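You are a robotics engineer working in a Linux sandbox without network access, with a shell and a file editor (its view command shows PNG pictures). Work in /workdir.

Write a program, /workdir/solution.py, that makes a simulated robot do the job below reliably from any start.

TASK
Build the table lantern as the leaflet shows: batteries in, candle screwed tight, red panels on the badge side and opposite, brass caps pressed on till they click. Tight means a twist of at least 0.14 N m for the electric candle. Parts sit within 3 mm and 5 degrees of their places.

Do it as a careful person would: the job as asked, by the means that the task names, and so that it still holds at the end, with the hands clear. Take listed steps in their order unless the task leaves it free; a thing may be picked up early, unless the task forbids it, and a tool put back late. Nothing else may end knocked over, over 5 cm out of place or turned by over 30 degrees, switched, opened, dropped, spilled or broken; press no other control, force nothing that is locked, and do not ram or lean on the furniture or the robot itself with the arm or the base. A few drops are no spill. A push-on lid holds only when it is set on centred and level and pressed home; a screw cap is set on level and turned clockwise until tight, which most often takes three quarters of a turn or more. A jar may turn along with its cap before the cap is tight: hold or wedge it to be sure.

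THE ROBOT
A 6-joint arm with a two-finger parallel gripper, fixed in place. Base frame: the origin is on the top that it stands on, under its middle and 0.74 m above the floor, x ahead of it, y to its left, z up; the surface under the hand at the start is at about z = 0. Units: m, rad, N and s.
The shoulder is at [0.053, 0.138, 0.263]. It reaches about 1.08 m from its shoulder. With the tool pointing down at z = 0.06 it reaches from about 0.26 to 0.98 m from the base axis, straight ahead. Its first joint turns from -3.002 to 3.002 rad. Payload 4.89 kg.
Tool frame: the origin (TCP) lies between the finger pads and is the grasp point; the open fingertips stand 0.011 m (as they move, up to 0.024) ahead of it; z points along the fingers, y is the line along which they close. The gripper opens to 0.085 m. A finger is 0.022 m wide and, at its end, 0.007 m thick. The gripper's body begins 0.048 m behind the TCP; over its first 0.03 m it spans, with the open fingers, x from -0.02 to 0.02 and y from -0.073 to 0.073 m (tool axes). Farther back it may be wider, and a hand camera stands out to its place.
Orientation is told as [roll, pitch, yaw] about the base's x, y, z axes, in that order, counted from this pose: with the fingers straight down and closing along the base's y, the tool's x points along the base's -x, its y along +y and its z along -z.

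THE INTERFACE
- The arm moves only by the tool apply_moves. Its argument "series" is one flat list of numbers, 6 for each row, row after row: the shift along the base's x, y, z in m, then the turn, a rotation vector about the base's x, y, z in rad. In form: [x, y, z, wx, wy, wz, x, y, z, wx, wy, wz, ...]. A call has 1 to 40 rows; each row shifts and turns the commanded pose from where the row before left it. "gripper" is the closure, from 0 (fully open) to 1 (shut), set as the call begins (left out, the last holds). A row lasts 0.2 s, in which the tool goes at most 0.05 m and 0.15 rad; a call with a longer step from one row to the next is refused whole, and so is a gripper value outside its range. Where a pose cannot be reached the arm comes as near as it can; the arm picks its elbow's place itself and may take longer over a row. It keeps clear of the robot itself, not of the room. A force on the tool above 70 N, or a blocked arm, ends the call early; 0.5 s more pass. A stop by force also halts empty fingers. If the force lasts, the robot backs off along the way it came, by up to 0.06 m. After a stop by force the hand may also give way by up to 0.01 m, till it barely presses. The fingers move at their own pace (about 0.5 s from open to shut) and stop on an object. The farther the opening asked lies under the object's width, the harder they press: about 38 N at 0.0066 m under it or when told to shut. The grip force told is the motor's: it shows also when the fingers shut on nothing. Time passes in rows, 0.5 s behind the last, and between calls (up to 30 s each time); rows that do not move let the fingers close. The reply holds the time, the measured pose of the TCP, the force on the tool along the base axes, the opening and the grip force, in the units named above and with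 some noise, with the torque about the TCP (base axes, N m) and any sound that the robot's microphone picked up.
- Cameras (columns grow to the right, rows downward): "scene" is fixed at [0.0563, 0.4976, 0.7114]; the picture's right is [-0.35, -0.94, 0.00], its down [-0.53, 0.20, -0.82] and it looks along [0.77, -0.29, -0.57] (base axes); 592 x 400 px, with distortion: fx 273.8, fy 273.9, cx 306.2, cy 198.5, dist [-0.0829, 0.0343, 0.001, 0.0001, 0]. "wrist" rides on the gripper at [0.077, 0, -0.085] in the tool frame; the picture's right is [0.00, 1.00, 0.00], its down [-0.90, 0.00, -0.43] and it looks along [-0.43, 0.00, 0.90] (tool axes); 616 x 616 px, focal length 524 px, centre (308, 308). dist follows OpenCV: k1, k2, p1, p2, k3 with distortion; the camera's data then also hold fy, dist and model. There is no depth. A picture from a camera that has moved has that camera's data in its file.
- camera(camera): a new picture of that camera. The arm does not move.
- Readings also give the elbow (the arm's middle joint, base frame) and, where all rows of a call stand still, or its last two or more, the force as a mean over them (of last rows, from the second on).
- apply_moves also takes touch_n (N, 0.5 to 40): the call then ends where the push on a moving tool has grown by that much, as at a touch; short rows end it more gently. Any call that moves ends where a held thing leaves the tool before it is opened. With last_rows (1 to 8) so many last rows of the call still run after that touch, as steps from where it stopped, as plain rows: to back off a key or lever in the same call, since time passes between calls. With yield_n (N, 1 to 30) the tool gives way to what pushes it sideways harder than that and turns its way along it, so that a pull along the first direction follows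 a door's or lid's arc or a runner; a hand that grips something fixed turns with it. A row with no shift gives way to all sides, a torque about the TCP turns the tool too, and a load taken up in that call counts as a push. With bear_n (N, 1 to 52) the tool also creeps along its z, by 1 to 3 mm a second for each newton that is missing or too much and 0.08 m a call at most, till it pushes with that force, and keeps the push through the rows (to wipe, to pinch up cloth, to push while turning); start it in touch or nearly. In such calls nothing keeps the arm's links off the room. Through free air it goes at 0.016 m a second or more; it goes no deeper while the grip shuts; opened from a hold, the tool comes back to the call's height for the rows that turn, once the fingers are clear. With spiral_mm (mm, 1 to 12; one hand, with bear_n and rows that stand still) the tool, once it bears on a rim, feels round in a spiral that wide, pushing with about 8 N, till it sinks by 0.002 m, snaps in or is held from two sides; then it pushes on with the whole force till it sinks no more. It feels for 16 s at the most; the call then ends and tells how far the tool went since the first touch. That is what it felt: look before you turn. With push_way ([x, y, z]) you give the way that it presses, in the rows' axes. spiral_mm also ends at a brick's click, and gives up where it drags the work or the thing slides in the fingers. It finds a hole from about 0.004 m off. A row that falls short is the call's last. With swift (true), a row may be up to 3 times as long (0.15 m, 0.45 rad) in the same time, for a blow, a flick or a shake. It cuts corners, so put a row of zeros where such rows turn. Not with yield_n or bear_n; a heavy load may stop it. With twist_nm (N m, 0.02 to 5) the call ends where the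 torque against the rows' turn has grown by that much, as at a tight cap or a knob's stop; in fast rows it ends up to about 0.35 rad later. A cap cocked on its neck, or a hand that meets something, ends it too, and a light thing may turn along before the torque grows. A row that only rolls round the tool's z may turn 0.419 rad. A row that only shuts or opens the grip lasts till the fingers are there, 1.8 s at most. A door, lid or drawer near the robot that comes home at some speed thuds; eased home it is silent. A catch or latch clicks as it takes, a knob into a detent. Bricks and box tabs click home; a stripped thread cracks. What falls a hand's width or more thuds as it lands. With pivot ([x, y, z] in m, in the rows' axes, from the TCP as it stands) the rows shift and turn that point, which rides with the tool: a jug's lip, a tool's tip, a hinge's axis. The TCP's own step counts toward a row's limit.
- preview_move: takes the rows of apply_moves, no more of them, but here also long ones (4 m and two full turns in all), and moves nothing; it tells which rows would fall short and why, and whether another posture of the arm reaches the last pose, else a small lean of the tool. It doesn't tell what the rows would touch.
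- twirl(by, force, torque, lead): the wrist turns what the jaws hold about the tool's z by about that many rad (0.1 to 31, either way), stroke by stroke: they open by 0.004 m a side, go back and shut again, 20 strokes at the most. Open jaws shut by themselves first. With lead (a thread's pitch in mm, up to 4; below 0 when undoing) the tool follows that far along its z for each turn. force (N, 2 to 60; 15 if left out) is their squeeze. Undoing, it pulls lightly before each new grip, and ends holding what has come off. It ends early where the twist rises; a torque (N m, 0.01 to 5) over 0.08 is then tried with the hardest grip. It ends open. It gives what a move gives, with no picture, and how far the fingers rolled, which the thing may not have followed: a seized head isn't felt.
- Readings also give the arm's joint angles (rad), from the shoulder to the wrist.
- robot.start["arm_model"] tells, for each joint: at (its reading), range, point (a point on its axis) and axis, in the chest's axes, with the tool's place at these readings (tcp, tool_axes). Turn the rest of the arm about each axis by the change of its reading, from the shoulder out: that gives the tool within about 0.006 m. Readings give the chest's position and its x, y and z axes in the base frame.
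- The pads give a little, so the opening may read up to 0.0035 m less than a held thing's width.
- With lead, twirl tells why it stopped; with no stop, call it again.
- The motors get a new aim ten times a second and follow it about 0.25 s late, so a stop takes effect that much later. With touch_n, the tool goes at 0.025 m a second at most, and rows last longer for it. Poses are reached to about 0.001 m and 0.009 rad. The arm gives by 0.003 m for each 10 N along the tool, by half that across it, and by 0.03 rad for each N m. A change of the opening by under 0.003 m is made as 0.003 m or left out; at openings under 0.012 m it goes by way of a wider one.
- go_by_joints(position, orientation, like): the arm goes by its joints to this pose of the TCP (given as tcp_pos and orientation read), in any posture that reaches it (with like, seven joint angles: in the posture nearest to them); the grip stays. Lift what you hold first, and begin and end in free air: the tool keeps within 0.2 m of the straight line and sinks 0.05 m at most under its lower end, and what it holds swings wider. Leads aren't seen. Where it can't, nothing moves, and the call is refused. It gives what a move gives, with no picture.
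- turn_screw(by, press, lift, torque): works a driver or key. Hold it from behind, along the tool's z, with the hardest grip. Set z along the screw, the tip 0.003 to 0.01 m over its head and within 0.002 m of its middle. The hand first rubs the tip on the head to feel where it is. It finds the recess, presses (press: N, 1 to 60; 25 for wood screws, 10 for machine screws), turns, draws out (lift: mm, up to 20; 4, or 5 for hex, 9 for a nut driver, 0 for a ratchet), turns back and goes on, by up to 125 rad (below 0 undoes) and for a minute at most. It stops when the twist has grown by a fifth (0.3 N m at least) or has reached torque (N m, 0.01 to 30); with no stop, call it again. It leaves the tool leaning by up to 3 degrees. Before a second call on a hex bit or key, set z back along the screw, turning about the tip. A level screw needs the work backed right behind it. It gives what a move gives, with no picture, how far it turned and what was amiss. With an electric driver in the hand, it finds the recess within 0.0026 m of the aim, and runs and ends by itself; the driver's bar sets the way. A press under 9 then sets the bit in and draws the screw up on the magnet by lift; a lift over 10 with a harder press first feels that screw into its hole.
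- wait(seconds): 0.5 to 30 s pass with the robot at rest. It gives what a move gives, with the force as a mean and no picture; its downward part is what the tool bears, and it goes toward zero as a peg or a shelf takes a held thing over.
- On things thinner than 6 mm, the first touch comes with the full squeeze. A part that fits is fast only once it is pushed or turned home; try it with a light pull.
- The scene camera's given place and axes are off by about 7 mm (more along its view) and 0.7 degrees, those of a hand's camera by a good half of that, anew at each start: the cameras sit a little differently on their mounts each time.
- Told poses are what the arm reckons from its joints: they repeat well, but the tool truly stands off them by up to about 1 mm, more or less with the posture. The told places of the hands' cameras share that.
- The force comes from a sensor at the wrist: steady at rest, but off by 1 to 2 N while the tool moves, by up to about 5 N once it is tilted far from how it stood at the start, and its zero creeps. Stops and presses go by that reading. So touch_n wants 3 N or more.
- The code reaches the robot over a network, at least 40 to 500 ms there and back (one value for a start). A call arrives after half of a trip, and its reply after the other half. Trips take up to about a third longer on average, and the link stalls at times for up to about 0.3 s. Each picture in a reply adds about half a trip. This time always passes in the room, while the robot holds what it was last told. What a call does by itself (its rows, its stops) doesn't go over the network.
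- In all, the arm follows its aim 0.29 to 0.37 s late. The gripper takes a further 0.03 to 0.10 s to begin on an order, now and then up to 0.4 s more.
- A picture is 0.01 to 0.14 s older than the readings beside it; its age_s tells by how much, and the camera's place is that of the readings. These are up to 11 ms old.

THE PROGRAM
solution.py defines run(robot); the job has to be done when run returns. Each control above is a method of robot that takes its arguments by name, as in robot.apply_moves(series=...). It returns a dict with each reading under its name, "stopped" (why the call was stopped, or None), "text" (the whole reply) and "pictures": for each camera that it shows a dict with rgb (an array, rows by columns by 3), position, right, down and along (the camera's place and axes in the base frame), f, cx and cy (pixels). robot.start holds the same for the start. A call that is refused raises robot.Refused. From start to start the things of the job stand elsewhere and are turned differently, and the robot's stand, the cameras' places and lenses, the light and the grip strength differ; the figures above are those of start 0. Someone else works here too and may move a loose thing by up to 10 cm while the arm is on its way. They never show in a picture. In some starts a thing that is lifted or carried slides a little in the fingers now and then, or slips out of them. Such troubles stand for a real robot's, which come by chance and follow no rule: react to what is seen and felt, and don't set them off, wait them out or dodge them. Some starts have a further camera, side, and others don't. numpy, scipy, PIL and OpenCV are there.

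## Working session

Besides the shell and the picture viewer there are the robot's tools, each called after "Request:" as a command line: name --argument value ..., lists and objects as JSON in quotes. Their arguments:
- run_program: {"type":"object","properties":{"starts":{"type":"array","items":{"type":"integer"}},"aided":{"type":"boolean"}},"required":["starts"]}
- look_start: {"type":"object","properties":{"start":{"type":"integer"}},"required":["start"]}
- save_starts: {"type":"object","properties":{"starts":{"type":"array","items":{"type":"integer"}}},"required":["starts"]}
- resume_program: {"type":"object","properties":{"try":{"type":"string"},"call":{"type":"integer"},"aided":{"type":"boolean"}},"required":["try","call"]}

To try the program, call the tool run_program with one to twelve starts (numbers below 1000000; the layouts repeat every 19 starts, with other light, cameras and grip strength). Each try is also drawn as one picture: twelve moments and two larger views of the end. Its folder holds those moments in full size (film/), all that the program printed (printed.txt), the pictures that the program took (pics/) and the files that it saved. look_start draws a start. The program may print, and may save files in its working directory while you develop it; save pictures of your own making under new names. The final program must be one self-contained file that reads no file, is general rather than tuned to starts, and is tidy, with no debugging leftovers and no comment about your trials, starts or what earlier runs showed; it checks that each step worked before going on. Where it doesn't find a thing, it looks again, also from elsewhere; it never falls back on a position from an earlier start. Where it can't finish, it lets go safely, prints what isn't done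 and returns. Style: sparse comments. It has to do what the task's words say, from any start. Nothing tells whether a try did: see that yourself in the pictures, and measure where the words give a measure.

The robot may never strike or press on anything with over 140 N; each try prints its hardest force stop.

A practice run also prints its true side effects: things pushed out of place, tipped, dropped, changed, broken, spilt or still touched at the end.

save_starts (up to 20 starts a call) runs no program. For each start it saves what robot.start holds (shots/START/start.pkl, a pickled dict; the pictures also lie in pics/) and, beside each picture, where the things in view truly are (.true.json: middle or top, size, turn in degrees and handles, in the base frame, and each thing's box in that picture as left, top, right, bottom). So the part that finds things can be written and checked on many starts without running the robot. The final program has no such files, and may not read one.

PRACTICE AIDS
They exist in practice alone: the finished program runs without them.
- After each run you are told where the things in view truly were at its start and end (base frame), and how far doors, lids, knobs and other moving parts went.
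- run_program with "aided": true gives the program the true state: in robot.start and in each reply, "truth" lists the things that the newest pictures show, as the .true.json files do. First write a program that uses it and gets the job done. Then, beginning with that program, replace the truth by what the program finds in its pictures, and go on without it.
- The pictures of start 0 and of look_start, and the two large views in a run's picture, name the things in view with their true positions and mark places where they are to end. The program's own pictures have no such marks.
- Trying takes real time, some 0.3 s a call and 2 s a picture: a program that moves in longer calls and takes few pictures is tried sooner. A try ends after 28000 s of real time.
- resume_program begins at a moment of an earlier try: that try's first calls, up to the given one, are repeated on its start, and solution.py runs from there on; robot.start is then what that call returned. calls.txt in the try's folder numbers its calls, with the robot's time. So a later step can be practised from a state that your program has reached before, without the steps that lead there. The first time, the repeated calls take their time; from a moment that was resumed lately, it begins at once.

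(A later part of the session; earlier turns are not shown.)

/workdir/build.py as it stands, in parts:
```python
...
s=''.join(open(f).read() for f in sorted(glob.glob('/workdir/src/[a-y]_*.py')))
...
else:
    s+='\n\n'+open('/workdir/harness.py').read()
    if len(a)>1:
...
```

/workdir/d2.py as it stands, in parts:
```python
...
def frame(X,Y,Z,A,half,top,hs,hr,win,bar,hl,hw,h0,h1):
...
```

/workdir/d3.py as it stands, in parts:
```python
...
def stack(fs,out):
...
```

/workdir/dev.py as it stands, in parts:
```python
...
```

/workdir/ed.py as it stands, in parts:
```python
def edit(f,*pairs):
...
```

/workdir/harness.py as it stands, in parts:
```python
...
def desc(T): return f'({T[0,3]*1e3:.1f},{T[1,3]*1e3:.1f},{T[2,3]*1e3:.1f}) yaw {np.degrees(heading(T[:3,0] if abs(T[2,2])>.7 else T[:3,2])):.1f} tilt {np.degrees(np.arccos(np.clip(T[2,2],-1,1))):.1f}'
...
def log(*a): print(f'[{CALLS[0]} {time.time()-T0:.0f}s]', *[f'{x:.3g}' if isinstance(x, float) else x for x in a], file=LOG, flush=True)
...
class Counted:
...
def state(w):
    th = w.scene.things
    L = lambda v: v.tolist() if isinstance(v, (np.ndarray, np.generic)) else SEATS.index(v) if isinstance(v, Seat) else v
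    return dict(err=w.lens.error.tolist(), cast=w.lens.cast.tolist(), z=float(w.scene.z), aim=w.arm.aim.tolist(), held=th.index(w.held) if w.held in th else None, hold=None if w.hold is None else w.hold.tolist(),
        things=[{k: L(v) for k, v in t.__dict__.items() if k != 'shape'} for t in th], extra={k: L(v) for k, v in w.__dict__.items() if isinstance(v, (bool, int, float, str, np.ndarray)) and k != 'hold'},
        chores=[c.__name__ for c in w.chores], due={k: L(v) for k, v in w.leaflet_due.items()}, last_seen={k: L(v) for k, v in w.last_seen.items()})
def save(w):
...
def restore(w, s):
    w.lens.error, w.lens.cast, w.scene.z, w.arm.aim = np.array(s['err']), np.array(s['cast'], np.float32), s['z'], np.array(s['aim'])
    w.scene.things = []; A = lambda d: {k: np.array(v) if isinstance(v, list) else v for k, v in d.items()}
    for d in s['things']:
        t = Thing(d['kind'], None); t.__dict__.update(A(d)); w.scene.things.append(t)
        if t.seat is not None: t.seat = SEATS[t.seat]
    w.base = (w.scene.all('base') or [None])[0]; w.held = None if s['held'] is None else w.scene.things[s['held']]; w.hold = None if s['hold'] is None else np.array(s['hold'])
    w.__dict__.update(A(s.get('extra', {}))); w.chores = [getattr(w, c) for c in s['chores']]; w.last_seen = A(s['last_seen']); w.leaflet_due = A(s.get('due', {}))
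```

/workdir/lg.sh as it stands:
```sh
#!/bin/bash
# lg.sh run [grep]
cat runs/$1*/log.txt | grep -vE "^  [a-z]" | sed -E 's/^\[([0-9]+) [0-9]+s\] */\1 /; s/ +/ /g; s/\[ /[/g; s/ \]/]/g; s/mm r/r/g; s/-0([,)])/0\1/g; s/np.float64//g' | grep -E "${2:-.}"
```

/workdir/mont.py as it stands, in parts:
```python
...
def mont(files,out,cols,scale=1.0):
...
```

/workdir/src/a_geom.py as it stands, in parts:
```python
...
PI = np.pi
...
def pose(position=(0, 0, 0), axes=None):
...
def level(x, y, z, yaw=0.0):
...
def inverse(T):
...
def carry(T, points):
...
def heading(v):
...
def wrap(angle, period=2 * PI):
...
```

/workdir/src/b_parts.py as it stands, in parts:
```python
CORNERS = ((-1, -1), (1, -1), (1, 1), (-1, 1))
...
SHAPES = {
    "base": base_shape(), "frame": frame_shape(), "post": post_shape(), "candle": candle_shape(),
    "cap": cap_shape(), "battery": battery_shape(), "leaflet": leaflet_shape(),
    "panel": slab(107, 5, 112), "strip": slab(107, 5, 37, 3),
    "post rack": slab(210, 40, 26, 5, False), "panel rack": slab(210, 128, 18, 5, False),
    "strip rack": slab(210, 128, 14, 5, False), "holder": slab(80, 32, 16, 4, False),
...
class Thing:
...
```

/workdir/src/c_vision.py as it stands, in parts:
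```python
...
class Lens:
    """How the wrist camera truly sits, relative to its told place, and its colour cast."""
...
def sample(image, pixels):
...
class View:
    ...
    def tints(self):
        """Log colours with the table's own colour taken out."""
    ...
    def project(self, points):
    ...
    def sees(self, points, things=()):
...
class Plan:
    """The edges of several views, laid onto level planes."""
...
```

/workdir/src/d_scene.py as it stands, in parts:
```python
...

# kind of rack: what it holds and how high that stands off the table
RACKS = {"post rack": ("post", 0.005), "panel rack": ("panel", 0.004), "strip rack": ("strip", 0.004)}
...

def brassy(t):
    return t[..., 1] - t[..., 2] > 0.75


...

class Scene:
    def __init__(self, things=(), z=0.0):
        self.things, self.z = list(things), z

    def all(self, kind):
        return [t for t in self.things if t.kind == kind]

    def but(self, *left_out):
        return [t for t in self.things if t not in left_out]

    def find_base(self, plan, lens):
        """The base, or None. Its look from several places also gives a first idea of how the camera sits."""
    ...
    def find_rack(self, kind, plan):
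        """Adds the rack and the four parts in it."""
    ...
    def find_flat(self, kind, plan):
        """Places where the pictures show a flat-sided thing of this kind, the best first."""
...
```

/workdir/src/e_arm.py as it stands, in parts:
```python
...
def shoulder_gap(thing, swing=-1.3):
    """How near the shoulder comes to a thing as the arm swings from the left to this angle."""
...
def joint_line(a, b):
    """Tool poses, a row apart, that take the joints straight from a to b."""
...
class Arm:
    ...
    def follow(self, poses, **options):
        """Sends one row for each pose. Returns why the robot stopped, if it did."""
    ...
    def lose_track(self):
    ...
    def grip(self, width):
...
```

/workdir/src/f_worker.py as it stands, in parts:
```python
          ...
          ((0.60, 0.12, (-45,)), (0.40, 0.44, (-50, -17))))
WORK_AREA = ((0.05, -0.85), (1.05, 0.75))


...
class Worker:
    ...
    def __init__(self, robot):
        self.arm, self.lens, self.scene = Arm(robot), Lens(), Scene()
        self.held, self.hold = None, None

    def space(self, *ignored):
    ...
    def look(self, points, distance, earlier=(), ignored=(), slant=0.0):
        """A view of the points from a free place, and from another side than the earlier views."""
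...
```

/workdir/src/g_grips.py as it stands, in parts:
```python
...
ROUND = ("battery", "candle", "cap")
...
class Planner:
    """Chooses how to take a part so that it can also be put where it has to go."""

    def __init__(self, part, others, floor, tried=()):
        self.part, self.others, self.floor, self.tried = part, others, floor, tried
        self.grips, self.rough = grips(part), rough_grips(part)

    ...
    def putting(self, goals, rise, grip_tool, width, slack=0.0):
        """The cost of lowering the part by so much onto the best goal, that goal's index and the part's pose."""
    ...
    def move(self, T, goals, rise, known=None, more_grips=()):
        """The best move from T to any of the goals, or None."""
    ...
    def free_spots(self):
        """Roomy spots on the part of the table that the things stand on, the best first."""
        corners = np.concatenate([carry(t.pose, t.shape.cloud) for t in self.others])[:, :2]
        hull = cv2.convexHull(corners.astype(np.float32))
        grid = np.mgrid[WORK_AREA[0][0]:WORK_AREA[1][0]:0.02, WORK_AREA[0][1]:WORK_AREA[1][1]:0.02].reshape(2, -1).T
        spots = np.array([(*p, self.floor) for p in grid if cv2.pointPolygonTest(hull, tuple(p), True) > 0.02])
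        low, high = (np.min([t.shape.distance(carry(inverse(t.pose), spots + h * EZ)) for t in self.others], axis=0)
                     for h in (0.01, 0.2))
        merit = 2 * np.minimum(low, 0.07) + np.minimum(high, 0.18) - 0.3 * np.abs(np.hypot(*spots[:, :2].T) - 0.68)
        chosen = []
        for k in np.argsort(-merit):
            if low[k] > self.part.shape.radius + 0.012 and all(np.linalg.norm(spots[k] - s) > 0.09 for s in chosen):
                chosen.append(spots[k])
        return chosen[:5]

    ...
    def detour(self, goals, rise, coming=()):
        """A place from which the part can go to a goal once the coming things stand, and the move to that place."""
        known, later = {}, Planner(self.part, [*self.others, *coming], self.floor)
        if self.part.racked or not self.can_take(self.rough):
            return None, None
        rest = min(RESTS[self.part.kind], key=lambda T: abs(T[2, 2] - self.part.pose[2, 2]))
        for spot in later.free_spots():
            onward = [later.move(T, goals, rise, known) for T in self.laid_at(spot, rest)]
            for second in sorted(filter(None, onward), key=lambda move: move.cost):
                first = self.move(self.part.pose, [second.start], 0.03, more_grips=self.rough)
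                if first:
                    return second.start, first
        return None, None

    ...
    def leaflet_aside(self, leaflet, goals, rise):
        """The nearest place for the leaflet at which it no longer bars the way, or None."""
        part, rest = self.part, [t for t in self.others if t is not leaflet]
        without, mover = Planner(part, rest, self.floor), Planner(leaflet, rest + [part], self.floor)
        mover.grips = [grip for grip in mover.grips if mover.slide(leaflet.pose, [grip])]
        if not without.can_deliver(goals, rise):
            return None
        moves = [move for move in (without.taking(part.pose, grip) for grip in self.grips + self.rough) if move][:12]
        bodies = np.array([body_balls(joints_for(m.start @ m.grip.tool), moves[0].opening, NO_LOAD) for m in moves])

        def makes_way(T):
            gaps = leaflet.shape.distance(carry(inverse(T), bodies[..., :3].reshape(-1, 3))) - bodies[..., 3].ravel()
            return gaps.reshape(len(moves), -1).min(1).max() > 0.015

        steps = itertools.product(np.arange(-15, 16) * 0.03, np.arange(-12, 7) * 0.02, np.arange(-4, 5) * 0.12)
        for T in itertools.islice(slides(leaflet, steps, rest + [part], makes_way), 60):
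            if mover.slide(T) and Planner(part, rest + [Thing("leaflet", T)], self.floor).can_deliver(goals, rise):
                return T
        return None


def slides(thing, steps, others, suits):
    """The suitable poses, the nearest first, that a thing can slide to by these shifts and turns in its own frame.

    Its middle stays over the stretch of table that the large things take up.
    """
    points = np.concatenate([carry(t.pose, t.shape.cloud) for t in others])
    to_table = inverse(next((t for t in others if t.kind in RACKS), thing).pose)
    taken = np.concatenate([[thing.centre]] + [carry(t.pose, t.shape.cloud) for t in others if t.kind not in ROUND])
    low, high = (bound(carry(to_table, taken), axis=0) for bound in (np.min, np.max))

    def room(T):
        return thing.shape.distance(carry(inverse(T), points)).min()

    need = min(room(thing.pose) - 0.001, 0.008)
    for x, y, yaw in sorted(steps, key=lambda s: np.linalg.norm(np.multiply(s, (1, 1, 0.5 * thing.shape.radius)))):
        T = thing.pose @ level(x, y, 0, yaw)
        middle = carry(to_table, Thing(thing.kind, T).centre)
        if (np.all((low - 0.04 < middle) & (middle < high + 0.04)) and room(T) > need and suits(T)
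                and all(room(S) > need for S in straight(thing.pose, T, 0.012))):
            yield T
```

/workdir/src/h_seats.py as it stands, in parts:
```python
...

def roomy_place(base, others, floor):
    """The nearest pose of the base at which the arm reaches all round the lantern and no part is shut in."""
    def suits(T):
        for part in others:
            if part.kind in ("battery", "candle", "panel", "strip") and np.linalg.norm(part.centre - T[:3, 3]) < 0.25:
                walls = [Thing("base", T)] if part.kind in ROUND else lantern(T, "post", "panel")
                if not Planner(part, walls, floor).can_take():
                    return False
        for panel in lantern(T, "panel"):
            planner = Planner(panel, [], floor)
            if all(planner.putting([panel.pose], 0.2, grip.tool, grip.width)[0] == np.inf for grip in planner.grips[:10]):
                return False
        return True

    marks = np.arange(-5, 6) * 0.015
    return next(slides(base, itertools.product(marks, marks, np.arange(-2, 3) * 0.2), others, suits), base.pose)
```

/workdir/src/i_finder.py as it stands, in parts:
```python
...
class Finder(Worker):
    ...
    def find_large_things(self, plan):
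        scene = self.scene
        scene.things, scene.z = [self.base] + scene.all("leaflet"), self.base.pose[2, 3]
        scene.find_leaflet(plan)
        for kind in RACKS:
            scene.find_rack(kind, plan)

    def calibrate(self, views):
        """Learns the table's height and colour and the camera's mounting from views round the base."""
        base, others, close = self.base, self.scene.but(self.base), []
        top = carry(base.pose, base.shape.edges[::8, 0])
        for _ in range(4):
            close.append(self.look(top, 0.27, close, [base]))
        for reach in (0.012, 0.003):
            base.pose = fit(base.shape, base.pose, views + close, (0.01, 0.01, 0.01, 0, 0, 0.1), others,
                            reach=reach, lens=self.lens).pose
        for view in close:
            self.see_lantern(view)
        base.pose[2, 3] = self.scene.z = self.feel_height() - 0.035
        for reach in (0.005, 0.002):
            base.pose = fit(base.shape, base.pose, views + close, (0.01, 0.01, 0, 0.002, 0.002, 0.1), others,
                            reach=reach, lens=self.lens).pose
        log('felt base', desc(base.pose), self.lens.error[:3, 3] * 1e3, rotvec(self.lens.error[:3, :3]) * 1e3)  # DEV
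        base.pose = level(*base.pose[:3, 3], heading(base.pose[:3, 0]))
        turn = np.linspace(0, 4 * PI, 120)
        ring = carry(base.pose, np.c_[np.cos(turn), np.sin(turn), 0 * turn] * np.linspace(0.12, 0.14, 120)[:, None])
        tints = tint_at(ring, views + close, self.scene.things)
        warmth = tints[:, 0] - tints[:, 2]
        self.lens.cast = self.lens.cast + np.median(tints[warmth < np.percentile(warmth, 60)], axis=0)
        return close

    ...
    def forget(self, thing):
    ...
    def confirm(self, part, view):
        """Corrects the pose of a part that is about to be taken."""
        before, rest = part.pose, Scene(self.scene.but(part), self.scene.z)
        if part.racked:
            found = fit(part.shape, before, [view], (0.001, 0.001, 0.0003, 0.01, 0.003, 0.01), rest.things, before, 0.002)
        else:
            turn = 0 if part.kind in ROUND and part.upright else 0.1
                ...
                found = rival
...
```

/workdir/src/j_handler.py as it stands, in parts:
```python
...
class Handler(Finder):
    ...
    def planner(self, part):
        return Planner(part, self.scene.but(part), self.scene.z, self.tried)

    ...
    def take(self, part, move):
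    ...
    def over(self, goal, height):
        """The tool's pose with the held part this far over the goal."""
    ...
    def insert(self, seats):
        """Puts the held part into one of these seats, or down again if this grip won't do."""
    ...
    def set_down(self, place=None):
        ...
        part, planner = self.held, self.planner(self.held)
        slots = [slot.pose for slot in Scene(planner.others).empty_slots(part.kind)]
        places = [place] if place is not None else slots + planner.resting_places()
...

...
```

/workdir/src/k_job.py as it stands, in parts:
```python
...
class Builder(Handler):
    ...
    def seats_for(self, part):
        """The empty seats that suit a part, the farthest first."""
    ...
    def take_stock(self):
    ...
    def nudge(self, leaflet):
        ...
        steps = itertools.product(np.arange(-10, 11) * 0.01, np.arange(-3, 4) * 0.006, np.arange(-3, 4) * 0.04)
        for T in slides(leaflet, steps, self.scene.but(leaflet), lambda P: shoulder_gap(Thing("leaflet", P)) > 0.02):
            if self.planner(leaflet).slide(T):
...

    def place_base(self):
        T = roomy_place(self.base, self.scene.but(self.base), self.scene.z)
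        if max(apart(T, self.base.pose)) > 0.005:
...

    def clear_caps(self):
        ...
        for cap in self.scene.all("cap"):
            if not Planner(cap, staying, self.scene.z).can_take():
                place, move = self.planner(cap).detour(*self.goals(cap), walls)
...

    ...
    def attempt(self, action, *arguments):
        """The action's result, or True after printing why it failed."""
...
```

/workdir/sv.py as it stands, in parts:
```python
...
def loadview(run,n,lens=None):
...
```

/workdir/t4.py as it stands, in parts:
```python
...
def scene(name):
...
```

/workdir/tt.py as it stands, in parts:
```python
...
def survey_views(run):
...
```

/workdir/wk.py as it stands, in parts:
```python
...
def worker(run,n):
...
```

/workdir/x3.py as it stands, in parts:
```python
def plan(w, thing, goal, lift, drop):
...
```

```bash
cd /workdir && cat > p1.py <<'E'
from ed import *
edit('src/d_scene.py',
('''class Scene:
    def __init__(self, things=(), z=0.0):
        self.things, self.z = list(things), z
''','''class Table:
    def __init__(self):
        self.z, self.outline = 0.0, None

    def grid(self, step):
        x, y = np.meshgrid(*(np.arange(low, high, step) for low, high in zip(*WORK_AREA)))
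        return np.dstack([x, y, 0 * x + self.z])

    def find_outline(self, views, things):
        """Takes the table to span the things and the bare patches that border on them."""
        grid, votes = self.grid(0.01), 0
        points = grid.reshape(-1, 3)
        for view in views:
            votes = votes + view.sees(points, things) * np.where(bare(sample(view.tints, view.project(points))), 1, -1)
        clear = cv2.erode((votes > 0).reshape(grid.shape[:2]).astype(np.uint8), None)
        patches = cv2.connectedComponents(clear)[1].ravel()
        taken = np.concatenate([carry(t.pose, t.shape.cloud) for t in things if t.kind != "leaflet"])
        bordering = patches[(patches > 0) & (cdist(points, taken[::10]).min(1) < 0.05)]
        self.outline = cv2.convexHull(np.r_[taken, points[np.isin(patches, bordering)]][:, :2].astype(np.float32))

    def inset(self, point):
        return cv2.pointPolygonTest(self.outline, (float(point[0]), float(point[1])), True)


class Scene:
    def __init__(self, things, table):
        self.things, self.table = list(things), table

    @property
    def z(self):
        return self.table.z
'''),
('''def brassy(t):''','''def bare(t):
    return (np.ptp(t, axis=-1) < 0.17) & (np.abs(t[..., 1]) < 0.6)


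def brassy(t):'''),
('''# kind of rack: what''','''WORK_AREA = ((0.05, -0.85), (1.05, 0.75))
# kind of rack: what'''))
edit('src/f_worker.py',('WORK_AREA = ((0.05, -0.85), (1.05, 0.75))\n',''),('Lens(), Scene()','Lens(), Scene((), Table())'))
edit('src/g_grips.py',
('''    def __init__(self, part, others, floor, tried=()):
        self.part, self.others, self.floor, self.tried = part, others, floor, tried''','''    def __init__(self, part, others, table, tried=()):
        self.part, self.others, self.table, self.floor, self.tried = part, others, table, table.z, tried'''),
('[*self.others, *coming], self.floor)','[*self.others, *coming], self.table)'),
('Planner(part, rest, self.floor), Planner(leaflet, rest + [part], self.floor)','Planner(part, rest, self.table), Planner(leaflet, rest + [part], self.table)'),
('[Thing("leaflet", T)], self.floor)','[Thing("leaflet", T)], self.table)'),
('''        """Roomy spots on the part of the table that the things stand on, the best first."""
        corners = np.concatenate([carry(t.pose, t.shape.cloud) for t in self.others])[:, :2]
        hull = cv2.convexHull(corners.astype(np.float32))
        grid = np.mgrid[WORK_AREA[0][0]:WORK_AREA[1][0]:0.02, WORK_AREA[0][1]:WORK_AREA[1][1]:0.02].reshape(2, -1).T
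        spots = np.array([(*p, self.floor) for p in grid if cv2.pointPolygonTest(hull, tuple(p), True) > 0.02])
''','''        """Roomy spots on the table, the best first."""
        spots = np.array([p for p in self.table.grid(0.02).reshape(-1, 3) if self.table.inset(p) > 0.08])
'''),
('slides(leaflet, steps, rest + [part], makes_way)','slides(leaflet, steps, rest + [part], self.table, makes_way)'),
('''def slides(thing, steps, others, suits):
    """The suitable poses, the nearest first, that a thing can slide to by these shifts and turns in its own frame.

    Its middle stays over the stretch of table that the large things take up.
    """
    points = np.concatenate([carry(t.pose, t.shape.cloud) for t in others])
    to_table = inverse(next((t for t in others if t.kind in RACKS), thing).pose)
    taken = np.concatenate([[thing.centre]] + [carry(t.pose, t.shape.cloud) for t in others if t.kind not in ROUND])
    low, high = (bound(carry(to_table, taken), axis=0) for bound in (np.min, np.max))
''','''def slides(thing, steps, others, table, suits):
    """The suitable poses, the nearest first, that a thing can slide to by these shifts and turns in its own frame."""
    points = np.concatenate([carry(t.pose, t.shape.cloud) for t in others])
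    inset = min(table.inset(thing.centre) - 0.01, 0.09)
'''),
('''        middle = carry(to_table, Thing(thing.kind, T).centre)
        if (np.all((low - 0.04 < middle) & (middle < high + 0.04)) and room(T)''','''        if (table.inset(Thing(thing.kind, T).centre) > inset and room(T)'''))
edit('src/h_seats.py',('others, floor):','others, table):'),('walls, floor)','walls, table)'),('[], floor)','[], table)'),('others, suits)','others, table, suits)'))
edit('src/i_finder.py',('scene.things, scene.z = ','scene.things, scene.table.z = '),('= self.scene.z = ','= self.scene.table.z = '),('Scene(self.scene.but(part), self.scene.z)','Scene(self.scene.but(part), self.scene.table)'),
('''            scene.find_rack(kind, plan)
''','''            scene.find_rack(kind, plan)
        scene.table.find_outline(plan.views, scene.things)
'''))
edit('src/j_handler.py',('self.scene.but(part), self.scene.z, self.tried','self.scene.but(part), self.scene.table, self.tried'),('Scene(planner.others)','Scene(planner.others, planner.table)'))
edit('src/k_job.py',('self.scene.but(self.base), self.scene.z)','self.scene.but(self.base), self.scene.table)'),('staying, self.scene.z)','staying, self.scene.table)'),
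('''        for T in slides(leaflet, steps, self.scene.but(leaflet), lambda P: shoulder_gap(Thing("leaflet", P)) > 0.02):''','''        for T in slides(leaflet, steps, self.scene.but(leaflet), self.scene.table,
                        lambda P: shoulder_gap(Thing("leaflet", P)) > 0.02):'''))
edit('harness.py',("z=float(w.scene.z),","z=float(w.scene.z), outline=L(w.scene.table.outline),"),("w.lens.cast, w.scene.z, w.arm.aim =","w.lens.cast, w.scene.table.z, w.arm.aim ="),
("    w.__dict__.update(A(s.get('extra', {})))","""    if s.get('outline'): w.scene.table.outline = np.array(s['outline'], np.float32)
    elif w.scene.all('post rack'):
        P = w.scene.all('post rack')[0].pose; P = level(*P[:3, 3], wrap(heading(P[:3, 1]), PI))
        w.scene.table.outline = carry(P, [(-.27, -.75, 0), (.31, -.75, 0), (.31, .33, 0), (-.27, .33, 0)])[:, :2].astype(np.float32)
    w.__dict__.update(A(s.get('extra', {})))"""))
E
python3 p1.py && cat > t41.py <<'E'
from tt import *
for run in sys.argv[1:]:
    w,vs=survey_views(run); t=time.time(); w.scene.table.find_outline(vs[:10],w.scene.things)
    print(run,round(time.time()-t,1),(cv2.approxPolyDP(w.scene.table.outline,.03,True)[:,0]*100).round().astype(int).tolist())
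E
python3 t41.py 025_start38 025_start45 030_start63 026_start51; python3 why.py 030_start63 115 candle | tail -3
cat > e2.py <<'E'
def run(robot):
    w = Builder(Counted(robot)); arm = w.arm
    rng = np.random.default_rng(int(abs(robot.start['tcp_pos'][0]) * 1e4)); build = rng.random() < 0.6
    try:
        w.take_stock(); w.chores.pop(0); save(w)
        for kind in ['post'] * 4 + ['panel'] * 3 + ['strip'] * 3 + ['frame']:
            try:
                parts = [t for t in w.scene.all(kind) if not t.seat]; p = parts[rng.integers(len(parts))]
                w.take(p, w.planner(p).move(p.pose, *w.goals(p)))
                if kind == 'post' and (build or len(parts) == 4):
                    w.insert(w.seats_for(p)); continue
                goals, rise = w.goals(p)
                goal = w.planner(p).putting(goals, rise, inverse(w.hold), w.held_width, 0.002)[2]
                route = w.space().route(arm.aim, w.over(goal, rise))
                poses = [P for a, b in zip(route, route[1:]) for P in joint_line(a, b)]
                n = rng.integers(1, len(poses))
                arm.follow(poses[:n]); p.pose = arm.tool @ w.hold
                arm.follow(poses[n:n + 1], gripper=0.4); w.held = None; arm.lose_track(); w.forget(p); arm.grip(0)
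                spot, views = w.last_seen.pop(kind), []
                around = spot + 0.06 * np.array([(a, b, 0.2) for a, b in CORNERS + ((0, 0),)])
                for _ in range(3): views.append(w.look(around, 0.3 + 1.2 * SHAPES[kind].radius, views))
                log('DROP', kind, [v.call for v in views], spot); save(w)
            except Exception as e:
                log('ERR', repr(e)); w.attempt(w.check_grip)
    except Exception:
        log(traceback.format_exc())
E
python3 build.py e2.py
```

```text
025_start38 0.4 [[91, 51], [68, 54], [14, 12], [18, -39], [28, -49], [104, 25], [104, 40]]
025_start45 0.3 [[24, 26], [23, 10], [39, -72], [59, -85], [75, -85], [90, -74], [90, 26]]
030_start63 0.3 [[24, 21], [23, 6], [38, -73], [59, -85], [74, -85], [90, -72], [90, 21]]
026_start51 0.3 [[75, -85], [86, -72], [85, 26], [42, 26], [32, -5], [49, -66], [59, -85]]
30 1.37 [-16.   0.  38.] [0.95 0.   0.32] 1.72 inf
31 1.5 [-13.   0.  32.] [0.75 0.   0.67] 1.5 inf
spots [[0.41, -0.55, 0.02], [0.69, 0.13, 0.02], [0.49, -0.41, 0.02], [0.41, -0.65, 0.02], [0.57, -0.35, 0.02]] True
```

Request:
run_program --starts '[76,101,103,106,108,111]' --aided true

```text
start 76: the program ran to its end; ended at 572 s after 179 calls; force stops 0; side effects: none; picture: runs/033_start76/film.png
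truly, at the start (base frame, m): lantern base middle [0.537, 0.071, 0.028], turned 45.0 degrees; lantern battery middle [0.58, -0.055, 0.025], turned 46.0 degrees; lantern battery middle [0.49, 0.206, 0.025], turned -169.0 degrees; grooved post middle [0.596, 0.256, 0.102], turned 45.0 degrees; grooved post middle [0.635, 0.295, 0.102], turned 135.0 degrees; grooved post middle [0.674, 0.334, 0.102], turned 45.0 degrees; grooved post middle [0.712, 0.373, 0.102], turned -45.0 degrees; red paper panel middle [0.258, -0.138, 0.06], turned 135.0 degrees; lattice strip middle [0.377, -0.253, 0.023], turned 135.0 degrees; blue paper panel middle [0.297, -0.099, 0.06], turned 135.0 degrees; lattice strip middle [0.415, -0.214, 0.023], turned 135.0 degrees; red paper panel middle [0.336, -0.06, 0.06], turned 135.0 degrees; lattice strip middle [0.454, -0.175, 0.023], turned 135.0 degrees; blue paper panel middle [0.378, -0.018, 0.06], turned 135.0 degrees; lattice strip middle [0.493, -0.136, 0.023], turned 135.0 degrees; lantern top frame middle [0.852, 0.232, 0.025], turned -147.0 degrees
truly, at the end (base frame, m): lantern base middle [0.537, 0.071, 0.028], turned 45.0 degrees; lantern battery middle [0.58, -0.055, 0.025], turned 46.0 degrees; lantern battery middle [0.49, 0.206, 0.025], turned -169.0 degrees; grooved post middle [0.62, 0.071, 0.111], turned 135.0 degrees; grooved post middle [0.534, 0.108, 0.044], turned -50.0 degrees; grooved post middle [0.537, 0.153, 0.111], turned -135.0 degrees; grooved post middle [0.595, 0.257, 0.102], turned 137.0 degrees; red paper panel middle [0.258, -0.138, 0.06], turned 135.0 degrees; lattice strip middle [0.377, -0.253, 0.023], turned 135.0 degrees; blue paper panel middle [0.297, -0.099, 0.06], turned 135.0 degrees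; lattice strip middle [0.415, -0.214, 0.023], turned 135.0 degrees; red paper panel middle [0.336, -0.06, 0.06], turned 135.0 degrees; lattice strip middle [0.454, -0.175, 0.023], turned 135.0 degrees; blue paper panel middle [0.378, -0.018, 0.06], turned 135.0 degrees; lattice strip middle [0.493, -0.136, 0.023], turned 135.0 degrees; lantern top frame middle [0.852, 0.232, 0.025], turned -147.0 degrees
setback: the post slipped out of the fingers

start 101: the program ran to its end; ended at 533 s after 194 calls; force stops 0; side effects: an lattice3 on the floor; picture: runs/033_start101/film.png
truly, at the start (base frame, m): lantern base middle [0.736, -0.372, 0.048], turned 68.0 degrees; lantern battery middle [0.892, -0.364, 0.045], turned 2.0 degrees; lantern battery middle [0.886, -0.276, 0.045], turned -49.0 degrees; grooved post middle [0.59, -0.198, 0.122], turned 90.0 degrees; grooved post middle [0.59, -0.142, 0.122], turned 180.0 degrees; grooved post middle [0.59, -0.088, 0.122], turned 90.0 degrees; grooved post middle [0.59, -0.033, 0.122], turned 0.0 degrees; red paper panel middle [0.63, -0.715, 0.08], turned 180.0 degrees; lattice strip middle [0.795, -0.712, 0.043], turned 180.0 degrees; blue paper panel middle [0.63, -0.66, 0.08], turned -180.0 degrees; lattice strip middle [0.795, -0.657, 0.043], turned 180.0 degrees; red paper panel middle [0.63, -0.605, 0.08], turned 180.0 degrees; lattice strip middle [0.795, -0.602, 0.043], turned 180.0 degrees; blue paper panel middle [0.63, -0.545, 0.08], turned -180.0 degrees; lattice strip middle [0.795, -0.547, 0.043], turned 180.0 degrees; lantern top frame middle [0.798, -0.008, 0.045], turned 170.0 degrees
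truly, at the end (base frame, m): lantern base middle [0.736, -0.372, 0.048], turned 68.0 degrees; lantern battery middle [0.892, -0.364, 0.045], turned 2.0 degrees; lantern battery middle [0.886, -0.276, 0.045], turned -49.0 degrees; grooved post middle [0.704, -0.297, 0.131], turned -112.0 degrees; grooved post middle [0.812, -0.34, 0.131], turned 158.0 degrees; grooved post middle [0.769, -0.446, 0.131], turned 68.0 degrees; grooved post middle [0.661, -0.405, 0.131], turned -22.0 degrees; red paper panel middle [0.753, -0.818, 0.023], turned -93.0 degrees; lattice strip middle [0.795, -0.712, 0.043], turned 180.0 degrees; blue paper panel middle [0.63, -0.66, 0.08], turned -180.0 degrees; lattice strip middle [0.795, -0.657, 0.043], turned 180.0 degrees; red paper panel middle [0.704, -0.471, 0.051], turned -40.0 degrees; lattice strip middle [0.731, -0.53, 0.042], turned -36.0 degrees; blue paper panel middle [0.63, -0.553, 0.08], turned -180.0 degrees; lattice strip middle [1.213, -0.401, -0.717], turned 63.0 degrees; lantern top frame middle [0.758, -0.318, 0.253], turned 84.0 degrees

start 103: the program ran to its end; ended at 498 s after 191 calls; force stops 0; side effects: an lattice1 on the floor; picture: runs/033_start103/film.png
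truly, at the start (base frame, m): lantern base middle [0.683, -0.299, 0.048], turned 142.0 degrees; lantern battery middle [0.844, -0.232, 0.045], turned -56.0 degrees; lantern battery middle [0.881, -0.187, 0.045], turned 140.0 degrees; grooved post middle [0.59, -0.148, 0.122], turned 90.0 degrees; grooved post middle [0.59, -0.092, 0.122], turned 180.0 degrees; grooved post middle [0.59, -0.038, 0.122], turned 90.0 degrees; grooved post middle [0.59, 0.017, 0.122], turned 0.0 degrees; red paper panel middle [0.63, -0.665, 0.08], turned 180.0 degrees; lattice strip middle [0.795, -0.662, 0.043], turned 180.0 degrees; blue paper panel middle [0.63, -0.61, 0.08], turned -180.0 degrees; lattice strip middle [0.795, -0.607, 0.043], turned 180.0 degrees; red paper panel middle [0.63, -0.555, 0.08], turned 180.0 degrees; lattice strip middle [0.795, -0.552, 0.043], turned 180.0 degrees; blue paper panel middle [0.63, -0.495, 0.08], turned -180.0 degrees; lattice strip middle [0.795, -0.497, 0.043], turned 180.0 degrees; lantern top frame middle [0.744, 0.11, 0.045], turned -12.0 degrees
truly, at the end (base frame, m): lantern base middle [0.683, -0.299, 0.048], turned 142.0 degrees; lantern battery middle [0.844, -0.232, 0.045], turned -56.0 degrees; lantern battery middle [0.881, -0.187, 0.045], turned 140.0 degrees; grooved post middle [0.693, -0.381, 0.131], turned 52.0 degrees; grooved post middle [0.601, -0.309, 0.131], turned -38.0 degrees; grooved post middle [0.673, -0.218, 0.131], turned -127.0 degrees; grooved post middle [0.764, -0.289, 0.131], turned 142.0 degrees; red paper panel middle [0.638, -0.727, 0.034], turned -176.0 degrees; lattice strip middle [0.795, -0.662, 0.043], turned 180.0 degrees; blue paper panel middle [0.77, -0.369, 0.044], turned -24.0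 degrees; lattice strip middle [1.246, -0.487, -0.717], turned -7.0 degrees; red paper panel middle [0.686, -0.302, 0.078], turned -17.0 degrees; lattice strip middle [0.795, -0.552, 0.043], turned 180.0 degrees; blue paper panel middle [0.63, -0.495, 0.08], turned -180.0 degrees; lattice strip middle [0.795, -0.497, 0.043], turned 180.0 degrees; lantern top frame middle [0.753, 0.11, 0.045], turned -12.0 degrees

start 106: the program ran to its end; ended at 641 s after 212 calls; force stops 0; side effects: none; picture: runs/033_start106/film.png
truly, at the start (base frame, m): lantern base middle [0.668, -0.306, 0.048], turned -162.0 degrees; lantern battery middle [0.81, -0.438, 0.045], turned 70.0 degrees; lantern battery middle [0.753, -0.154, 0.045], turned -74.0 degrees; grooved post middle [0.59, -0.148, 0.122], turned 90.0 degrees; grooved post middle [0.59, -0.092, 0.122], turned 180.0 degrees; grooved post middle [0.59, -0.038, 0.122], turned 90.0 degrees; grooved post middle [0.59, 0.017, 0.122], turned 0.0 degrees; red paper panel middle [0.63, -0.665, 0.08], turned 180.0 degrees; lattice strip middle [0.795, -0.663, 0.043], turned 180.0 degrees; blue paper panel middle [0.63, -0.61, 0.08], turned -180.0 degrees; lattice strip middle [0.795, -0.608, 0.043], turned 180.0 degrees; red paper panel middle [0.63, -0.555, 0.08], turned 180.0 degrees; lattice strip middle [0.795, -0.553, 0.043], turned 180.0 degrees; blue paper panel middle [0.63, -0.495, 0.08], turned -180.0 degrees; lattice strip middle [0.795, -0.498, 0.043], turned 180.0 degrees; lantern top frame middle [0.815, -0.006, 0.045], turned 78.0 degrees
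truly, at the end (base frame, m): lantern base middle [0.668, -0.306, 0.048], turned -162.0 degrees; lantern battery middle [0.844, -0.447, 0.027], turned 59.0 degrees; lantern battery middle [0.701, -0.2, 0.027], turned 108.0 degrees; grooved post middle [0.595, -0.268, 0.131], turned -73.0 degrees; grooved post middle [0.705, -0.232, 0.131], turned -162.0 degrees; grooved post middle [0.63, -0.379, 0.131], turned 18.0 degrees; grooved post middle [0.741, -0.343, 0.131], turned 108.0 degrees; red paper panel middle [0.722, -0.439, 0.037], turned 3.0 degrees; lattice strip middle [0.795, -0.663, 0.043], turned 180.0 degrees; blue paper panel middle [0.63, -0.61, 0.08], turned -180.0 degrees; lattice strip middle [0.795, -0.608, 0.043], turned 180.0 degrees; red paper panel middle [0.838, -0.408, 0.032], turned 101.0 degrees; lattice strip middle [0.766, -0.233, 0.034], turned -63.0 degrees; blue paper panel middle [0.631, -0.503, 0.08], turned 180.0 degrees; lattice strip middle [0.761, -0.299, 0.049], turned 14.0 degrees; lantern top frame middle [0.786, -0.083, 0.055], turned 39.0 degrees

start 108: the program ran to its end; ended at 563 s after 213 calls; force stops 0; side effects: none; picture: runs/033_start108/film.png
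truly, at the start (base frame, m): lantern base middle [0.606, -0.343, 0.048], turned -36.0 degrees; lantern battery middle [0.75, -0.351, 0.045], turned -146.0 degrees; lantern battery middle [0.746, -0.162, 0.045], turned 178.0 degrees; grooved post middle [0.54, -0.148, 0.122], turned 90.0 degrees; grooved post middle [0.54, -0.092, 0.122], turned 180.0 degrees; grooved post middle [0.54, -0.038, 0.122], turned 90.0 degrees; grooved post middle [0.54, 0.017, 0.122], turned 0.0 degrees; red paper panel middle [0.58, -0.665, 0.08], turned 180.0 degrees; lattice strip middle [0.745, -0.662, 0.043], turned 180.0 degrees; blue paper panel middle [0.58, -0.61, 0.08], turned -180.0 degrees; lattice strip middle [0.745, -0.607, 0.043], turned 180.0 degrees; red paper panel middle [0.58, -0.555, 0.08], turned 180.0 degrees; lattice strip middle [0.745, -0.552, 0.043], turned 180.0 degrees; blue paper panel middle [0.58, -0.495, 0.08], turned -180.0 degrees; lattice strip middle [0.745, -0.497, 0.043], turned 180.0 degrees; lantern top frame middle [0.694, 0.042, 0.045], turned 92.0 degrees
truly, at the end (base frame, m): lantern base middle [0.606, -0.343, 0.048], turned -36.0 degrees; lantern battery middle [0.75, -0.351, 0.045], turned -146.0 degrees; lantern battery middle [0.746, -0.162, 0.045], turned 178.0 degrees; grooved post middle [0.595, -0.259, 0.131], turned -126.0 degrees; grooved post middle [0.688, -0.329, 0.131], turned 144.0 degrees; grooved post middle [0.525, -0.355, 0.131], turned -36.0 degrees; grooved post middle [0.619, -0.425, 0.131], turned 54.0 degrees; red paper panel middle [0.715, -0.448, 0.037], turned 130.0 degrees; lattice strip middle [0.667, -0.522, 0.042], turned 8.0 degrees; blue paper panel middle [0.678, -0.606, 0.052], turned -24.0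 degrees; lattice strip middle [0.761, -0.615, 0.037], turned -144.0 degrees; red paper panel middle [0.579, -0.558, 0.08], turned 180.0 degrees; lattice strip middle [0.746, -0.555, 0.042], turned 180.0 degrees; blue paper panel middle [0.65, -0.373, 0.088], turned -33.0 degrees; lattice strip middle [0.702, -0.504, 0.037], turned 13.0 degrees; lantern top frame middle [0.573, -0.352, 0.131], turned -63.0 degrees

start 111: the program ran to its end; ended at 501 s after 209 calls; force stops 0; side effects: an panel0 on the floor; an panel3 on the floor; picture: runs/033_start111/film.png
truly, at the start (base frame, m): lantern base middle [0.716, -0.311, 0.048], turned 26.0 degrees; lantern battery middle [0.654, 0.116, 0.045], turned -105.0 degrees; lantern battery middle [0.795, -0.061, 0.045], turned -115.0 degrees; grooved post middle [0.59, -0.148, 0.122], turned 90.0 degrees; grooved post middle [0.59, -0.092, 0.122], turned 180.0 degrees; grooved post middle [0.59, -0.038, 0.122], turned 90.0 degrees; grooved post middle [0.59, 0.017, 0.122], turned 0.0 degrees; red paper panel middle [0.63, -0.665, 0.08], turned 180.0 degrees; lattice strip middle [0.795, -0.663, 0.043], turned 180.0 degrees; blue paper panel middle [0.63, -0.61, 0.08], turned -180.0 degrees; lattice strip middle [0.795, -0.608, 0.043], turned 180.0 degrees; red paper panel middle [0.63, -0.555, 0.08], turned 180.0 degrees; lattice strip middle [0.795, -0.553, 0.043], turned 180.0 degrees; blue paper panel middle [0.63, -0.495, 0.08], turned -180.0 degrees; lattice strip middle [0.795, -0.498, 0.043], turned 180.0 degrees; lantern top frame middle [0.797, 0.093, 0.045], turned -118.0 degrees
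truly, at the end (base frame, m): lantern base middle [0.716, -0.311, 0.048], turned 26.0 degrees; lantern battery middle [0.654, 0.116, 0.045], turned -105.0 degrees; lantern battery middle [0.795, -0.061, 0.045], turned -115.0 degrees; grooved post middle [0.711, -0.057, 0.029], turned 76.0 degrees; grooved post middle [0.663, -0.175, 0.045], turned 3.0 degrees; grooved post middle [0.794, -0.338, 0.131], turned 116.0 degrees; grooved post middle [0.632, -0.395, 0.055], turned 173.0 degrees; red paper panel middle [0.876, -0.584, -0.717], turned 79.0 degrees; lattice strip middle [0.795, -0.663, 0.043], turned 180.0 degrees; blue paper panel middle [0.63, -0.613, 0.08], turned -180.0 degrees; lattice strip middle [0.772, -0.395, 0.046], turned -64.0 degrees; red paper panel middle [0.697, -0.369, 0.111], turned 52.0 degrees; lattice strip middle [0.795, -0.553, 0.043], turned 180.0 degrees; blue paper panel middle [0.73, -0.65, -0.717], turned -176.0 degrees; lattice strip middle [0.771, -0.47, 0.035], turned -165.0 degrees; lantern top frame middle [0.805, 0.093, 0.045], turned -118.0 degrees
```

```bash
cd /workdir && for s in 76 101 103 106 108 111; do echo == $s; ./lg.sh 033_start$s 'DROP|ERR|Trace' | cut -c1-90| tr '\n' ';'; echo; done; python3 sv.py 033_start101 $(./lg.sh 033_start101 DROP | sed -E 's/.*\[([0-9]+), ([0-9]+), .*/\2/' | head -6) $(./lg.sh 033_start108 DROP | sed -E 's/.*\[([0-9]+), ([0-9]+), .*/033_start108\/\2/' | sed -n '1,5p;7p')
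```

```text
== 76
130 ERR Trouble('stopped in row 14: the held thing left the tool; the commanded pose is no;153 ERR Trouble('the post does not go back into its rack');156 ERR Trouble('no room for the fingers at the panel');160 ERR Trouble('no room for the fingers at the panel');164 ERR Trouble('no room for the fingers at the panel');168 ERR Trouble('no room for the fingers at the strip');172 ERR Trouble('no room for the fingers at the strip');176 ERR Trouble('no room for the fingers at the strip');179 ERR Trouble('no room for the fingers at the frame');
== 101
131 DROP panel [127, 129, 131] [0.68 -0.53 0.02];134 ERR Trouble('the panel is not where it was');149 DROP panel [145, 147, 149] [0.63 -0.72 0.02];164 DROP strip [160, 162, 164] [0.78 -0.44 0.02];164 ERR AttributeError("'NoneType' object has no attribute 'grip'");179 DROP strip [175, 177, 179] [0.75 -0.48 0.02];194 DROP frame [190, 192, 194] [0.76 -0.32 0.02];
== 103
131 DROP panel [127, 129, 131] [0.72 -0.29 0.02];146 DROP panel [142, 144, 146] [0.62 -0.66 0.02];161 DROP panel [157, 159, 161] [0.72 -0.35 0.02];161 ERR AttributeError("'NoneType' object has no attribute 'grip'");176 DROP strip [172, 174, 176] [0.74 -0.36 0.02];176 ERR AttributeError("'NoneType' object has no attribute 'grip'");191 DROP frame [187, 189, 191] [0.75 0.11 0.02];
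== 106
137 DROP panel [133, 135, 137] [0.63 -0.5 0.02];152 DROP panel [148, 150, 152] [0.67 -0.45 0.02];167 DROP panel [163, 165, 167] [0.68 -0.39 0.02];182 DROP strip [178, 180, 182] [0.74 -0.33 0.02];197 DROP strip [193, 195, 197] [0.74 -0.32 0.02];197 ERR AttributeError("'NoneType' object has no attribute 'grip'");212 DROP frame [208, 210, 212] [0.8 -0.07 0.02];
== 108
123 DROP panel [119, 121, 123] [0.64 -0.41 0.02];138 DROP panel [134, 136, 138] [0.65 -0.34 0.02];153 DROP panel [149, 151, 153] [0.62 -0.54 0.02];168 DROP strip [164, 166, 168] [0.73 -0.6 0.02];183 DROP strip [179, 181, 183] [0.72 -0.45 0.02];198 DROP strip [194, 196, 198] [0.69 -0.46 0.02];213 DROP frame [209, 211, 213] [0.62 -0.32 0.02];
== 111
89 DROP post [85, 87, 89] [0.69 -0.25 0.02];104 DROP post [100, 102, 104] [0.66 -0.15 0.02];119 DROP post [115, 117, 119] [0.73 -0.22 0.02];134 DROP panel [130, 132, 134] [0.72 -0.38 0.02];149 DROP panel [145, 147, 149] [0.74 -0.36 0.02];164 DROP panel [160, 162, 164] [0.66 -0.59 0.02];164 ERR AttributeError("'NoneType' object has no attribute 'grip'");179 DROP strip [175, 177, 179] [0.76 -0.44 0.02];194 DROP strip [190, 192, 194] [0.78 -0.49 0.02];209 DROP frame [205, 207, 209] [0.81 0.09 0.02];
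```

View /workdir/v/a.png

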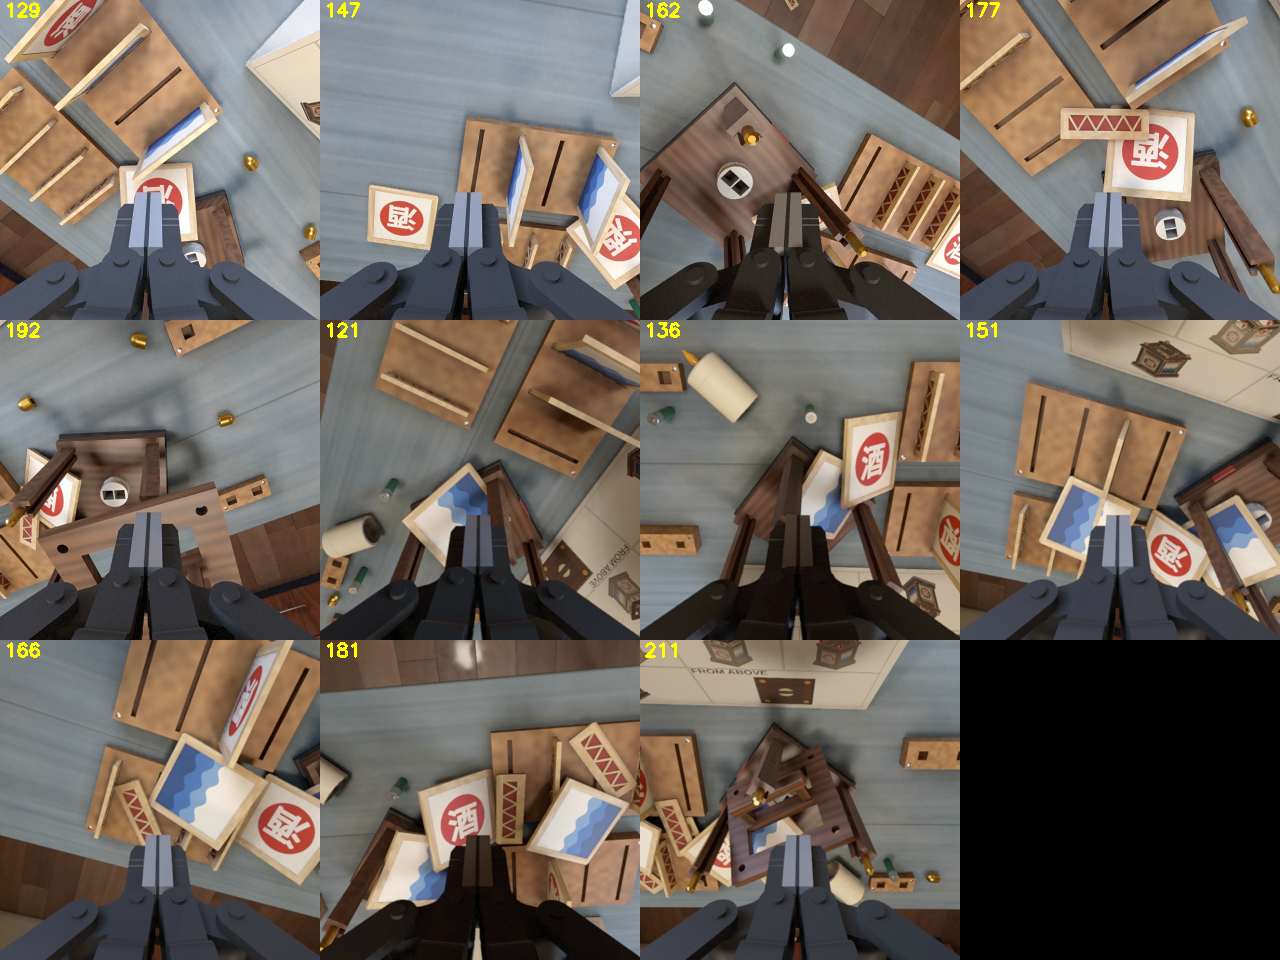

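```bash
cd /workdir && cat > t42.py <<'E'
from tt import *
w=worker('033_start101',149); vs=[loadview('033_start101',n,w.lens) for n in (145,147,149)]
f=w.scene.find_flat('panel',Plan(vs,(.6,-.95),(.9,-.7)))[0]; print(desc(f.pose),f.score)
ims=[]
for v in vs:
    T=f.pose; s=np.sign(carry(inverse(T),v.pose[:3,3])[1])
    x,z=np.meshgrid(-s*np.linspace(-.06,.06,300),np.linspace(.116,-.004,300)); P=carry(T,np.stack([x,0*x+.001*s,z],-1))
    ims.append(sample(v.rgb,v.project(P))[...,::-1].copy())
w=worker('030_start73',313); v=loadview('030_start73',309,w.lens); w.scene.table.z+=.014
f=w.scene.find_flat('strip',Plan([v],(.7,-.65),(.95,-.4)))[0]; print(desc(f.pose),f.score); T=f.pose
x,z=np.meshgrid(np.linspace(-.06,.06,300),np.linspace(.08,-.04,300)); P=carry(T,np.stack([x,0*x+.001,z],-1)); ims.append(sample(v.rgb,v.project(P))[...,::-1].copy())
mont(ims,'v/a.png',4,1)
for run,n,pts in [('033_start108',181,dict(paper=(170,118),wood=(160,190),red=(140,125),blue=(250,165),strip=(190,170),rack=(220,110),base=(30,200))),('030_start66',203,dict(post=(140,110),base=(110,160),pin=(75,141)))]:
    v=loadview(run,n)
    for k,p in pts.items(): print(k,v.tints[int(p[1]*616/320),int(p[0]*616/320)].round(2))
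E
python3 t42.py; ./lg.sh 033_start76 | awk '$1>=100 && $1<=153' | cut -c1-120
```

```text
(696.9,-816.0,22.6) yaw -3.0 tilt 90.0 0.7093042934582805
(818.1,-552.3,36.5) yaw 82.6 tilt 90.0 0.8420138536404642
paper [-0.48 -0.51 -0.58]
wood [ 0.39 -0.11 -0.16]
red [-0.31 -0.33 -0.38]
blue [0.86 0.79 0.79]
strip [-0.39 -1.43 -1.71]
rack [ 0.21 -0.25 -0.66]
base [-0.14 -0.19 -0.25]
post [-0.6  -1.05 -1.31]
base [-0.15 -0.42 -0.63]
pin [ 0.05 -0.31 -1.39]
100 confirm d(0.2,-0.4,-0.0)r(-1,0,1) 0.657 100
102 gripped 0.0181 d(-0.1,0.1,-1.4)r(3,-1,-1) [-0.7 0.1 2.7] 43
103 PUT 4 [-0.12 0.35 1.91 2.26 1.57 -2.47]
106 true [-0.5 -0.5 0.4] tilt 0
106 hold d(-0.2,-0.3,0.0)r(-3,2,0) 0.641 93
106 lantern d(0.3,-0.0,0.2)r(0,0,0) 0.878 189
107 lower d(0.1,-0.3,6.7)r(-1,-2,3) [-1. 1.5 0.1]
108 lower d(0.2,0.0,-0.2)r(1,-1,3) [-0.6 0.7 1.2]
110 TAKE post (673.8,333.7,4.8) yaw 45.0 tilt 0.0 0.000514 [0.3 0.63 1.49 2.12 1.57 -0.48]
113 confirm d(-0.1,0.2,-0.0)r(1,0,1) 0.653 96
115 gripped 0.0181 d(-0.4,-0.2,-1.3)r(1,-2,4) [0.1 0.3 0.5] 42.6
116 PUT 5 [0.04 0.22 2.09 2.31 1.57 2.39]
119 true [-0.7 -0.3 0.8] tilt 0
119 hold d(-0.9,-0.2,-0.1)r(-1,-2,0) 0.743 83
119 lantern d(-0.1,0.0,0.3)r(0,0,1) 0.84 214
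120 lower d(1.0,0.1,6.3)r(3,-3,-1) [0.1 0.5 0.6]
121 lower d(0.4,0.1,-0.2)r(1,-1,-1) [-0.3 0.5 1.4]
123 TAKE post (634.8,294.7,4.9) yaw 134.9 tilt 0.0 0.000347 [0.26 0.53 1.67 2.19 1.57 -0.52]
126 confirm d(0.1,-0.2,-0.0)r(0,-1,1) 0.707 145
128 gripped 0.0181 d(-0.2,-0.5,-1.0)r(3,2,5) [-0.7 0.1 0.8] 43
129 PUT 3 [-0.31 0.18 2.15 2.33 1.57 0.47]
130 ERR Trouble('stopped in row 14: the held thing left the tool; the commanded pose is now the measured one')
130 SETBACK the post slipped out of the fingers
130 TAKE post (712.6,372.4,4.8) yaw -44.8 tilt 0.2 4.46e-06 [0.34 0.74 1.29 2.03 1.57 2.69]
133 confirm d(-0.1,-0.1,-0.0)r(-5,-3,-3) 0.737 145
135 gripped 0.0181 d(0.0,0.3,-0.5)r(-2,0,-2) [-0.6 0.8 0.8] 42.2
136 PUT 3 [-0.31 0.18 2.15 2.33 1.57 0.48]
139 TRUE [-0. -0.8 -14.4] tilt 0
139 hold d(-1.1,-0.6,-0.0)r(2,-5,0) 0.567 132
139 lantern d(-0.2,0.3,-0.0)r(0,0,-1) 0.789 223
140 lower d(0.1,-1.3,15.1)r(-3,0,-3) [0.3 -0.5 1.4]
142 TRUE [-0.4 0.8 -15.1] tilt 0
142 hold d(-0.5,-0.1,-0.0)r(-1,-6,0) 0.561 132
142 lantern d(-0.2,-0.1,0.1)r(0,0,0) 0.812 221
143 lower d(-0.0,-1.2,14.7)r(-2,1,-3) [0.2 -0.3 1.1]
144 spiral d(-0.6,-0.1,14.7)r(-11,-2,-11) [1.6 -1.1 6.7]
146 TRUE [0.9 0.7 -14.5] tilt 1
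146 hold d(-0.3,0.2,0.0)r(0,-5,0) 0.555 132
146 lantern d(0.0,0.1,0.1)r(0,0,0) 0.807 217
147 lower d(-0.5,1.5,14.7)r(3,2,13) [0.6 -0.4 1.2]
148 spiral d(-0.5,2.9,14.8)r(7,3,20) [2.9 -3.4 7.1]
149 DOWN (595.6,255.7,4.9) yaw 135.0 tilt 0.0
151 lower d(1.4,-1.0,34.1)r(-6,-3,2) [0.7 0.3 2.4]
152 spiral d(-0.9,2.7,13.3)r(7,-9,4) [0. 0.2 1.8]
153 ERR Trouble('the post does not go back into its rack')
153 TAKE panel (376.3,-20.5,3.9) yaw 135.0 tilt 2.9 0.171 [-0.44 -0.05 2.59 2.53 1.62 0.34]
```

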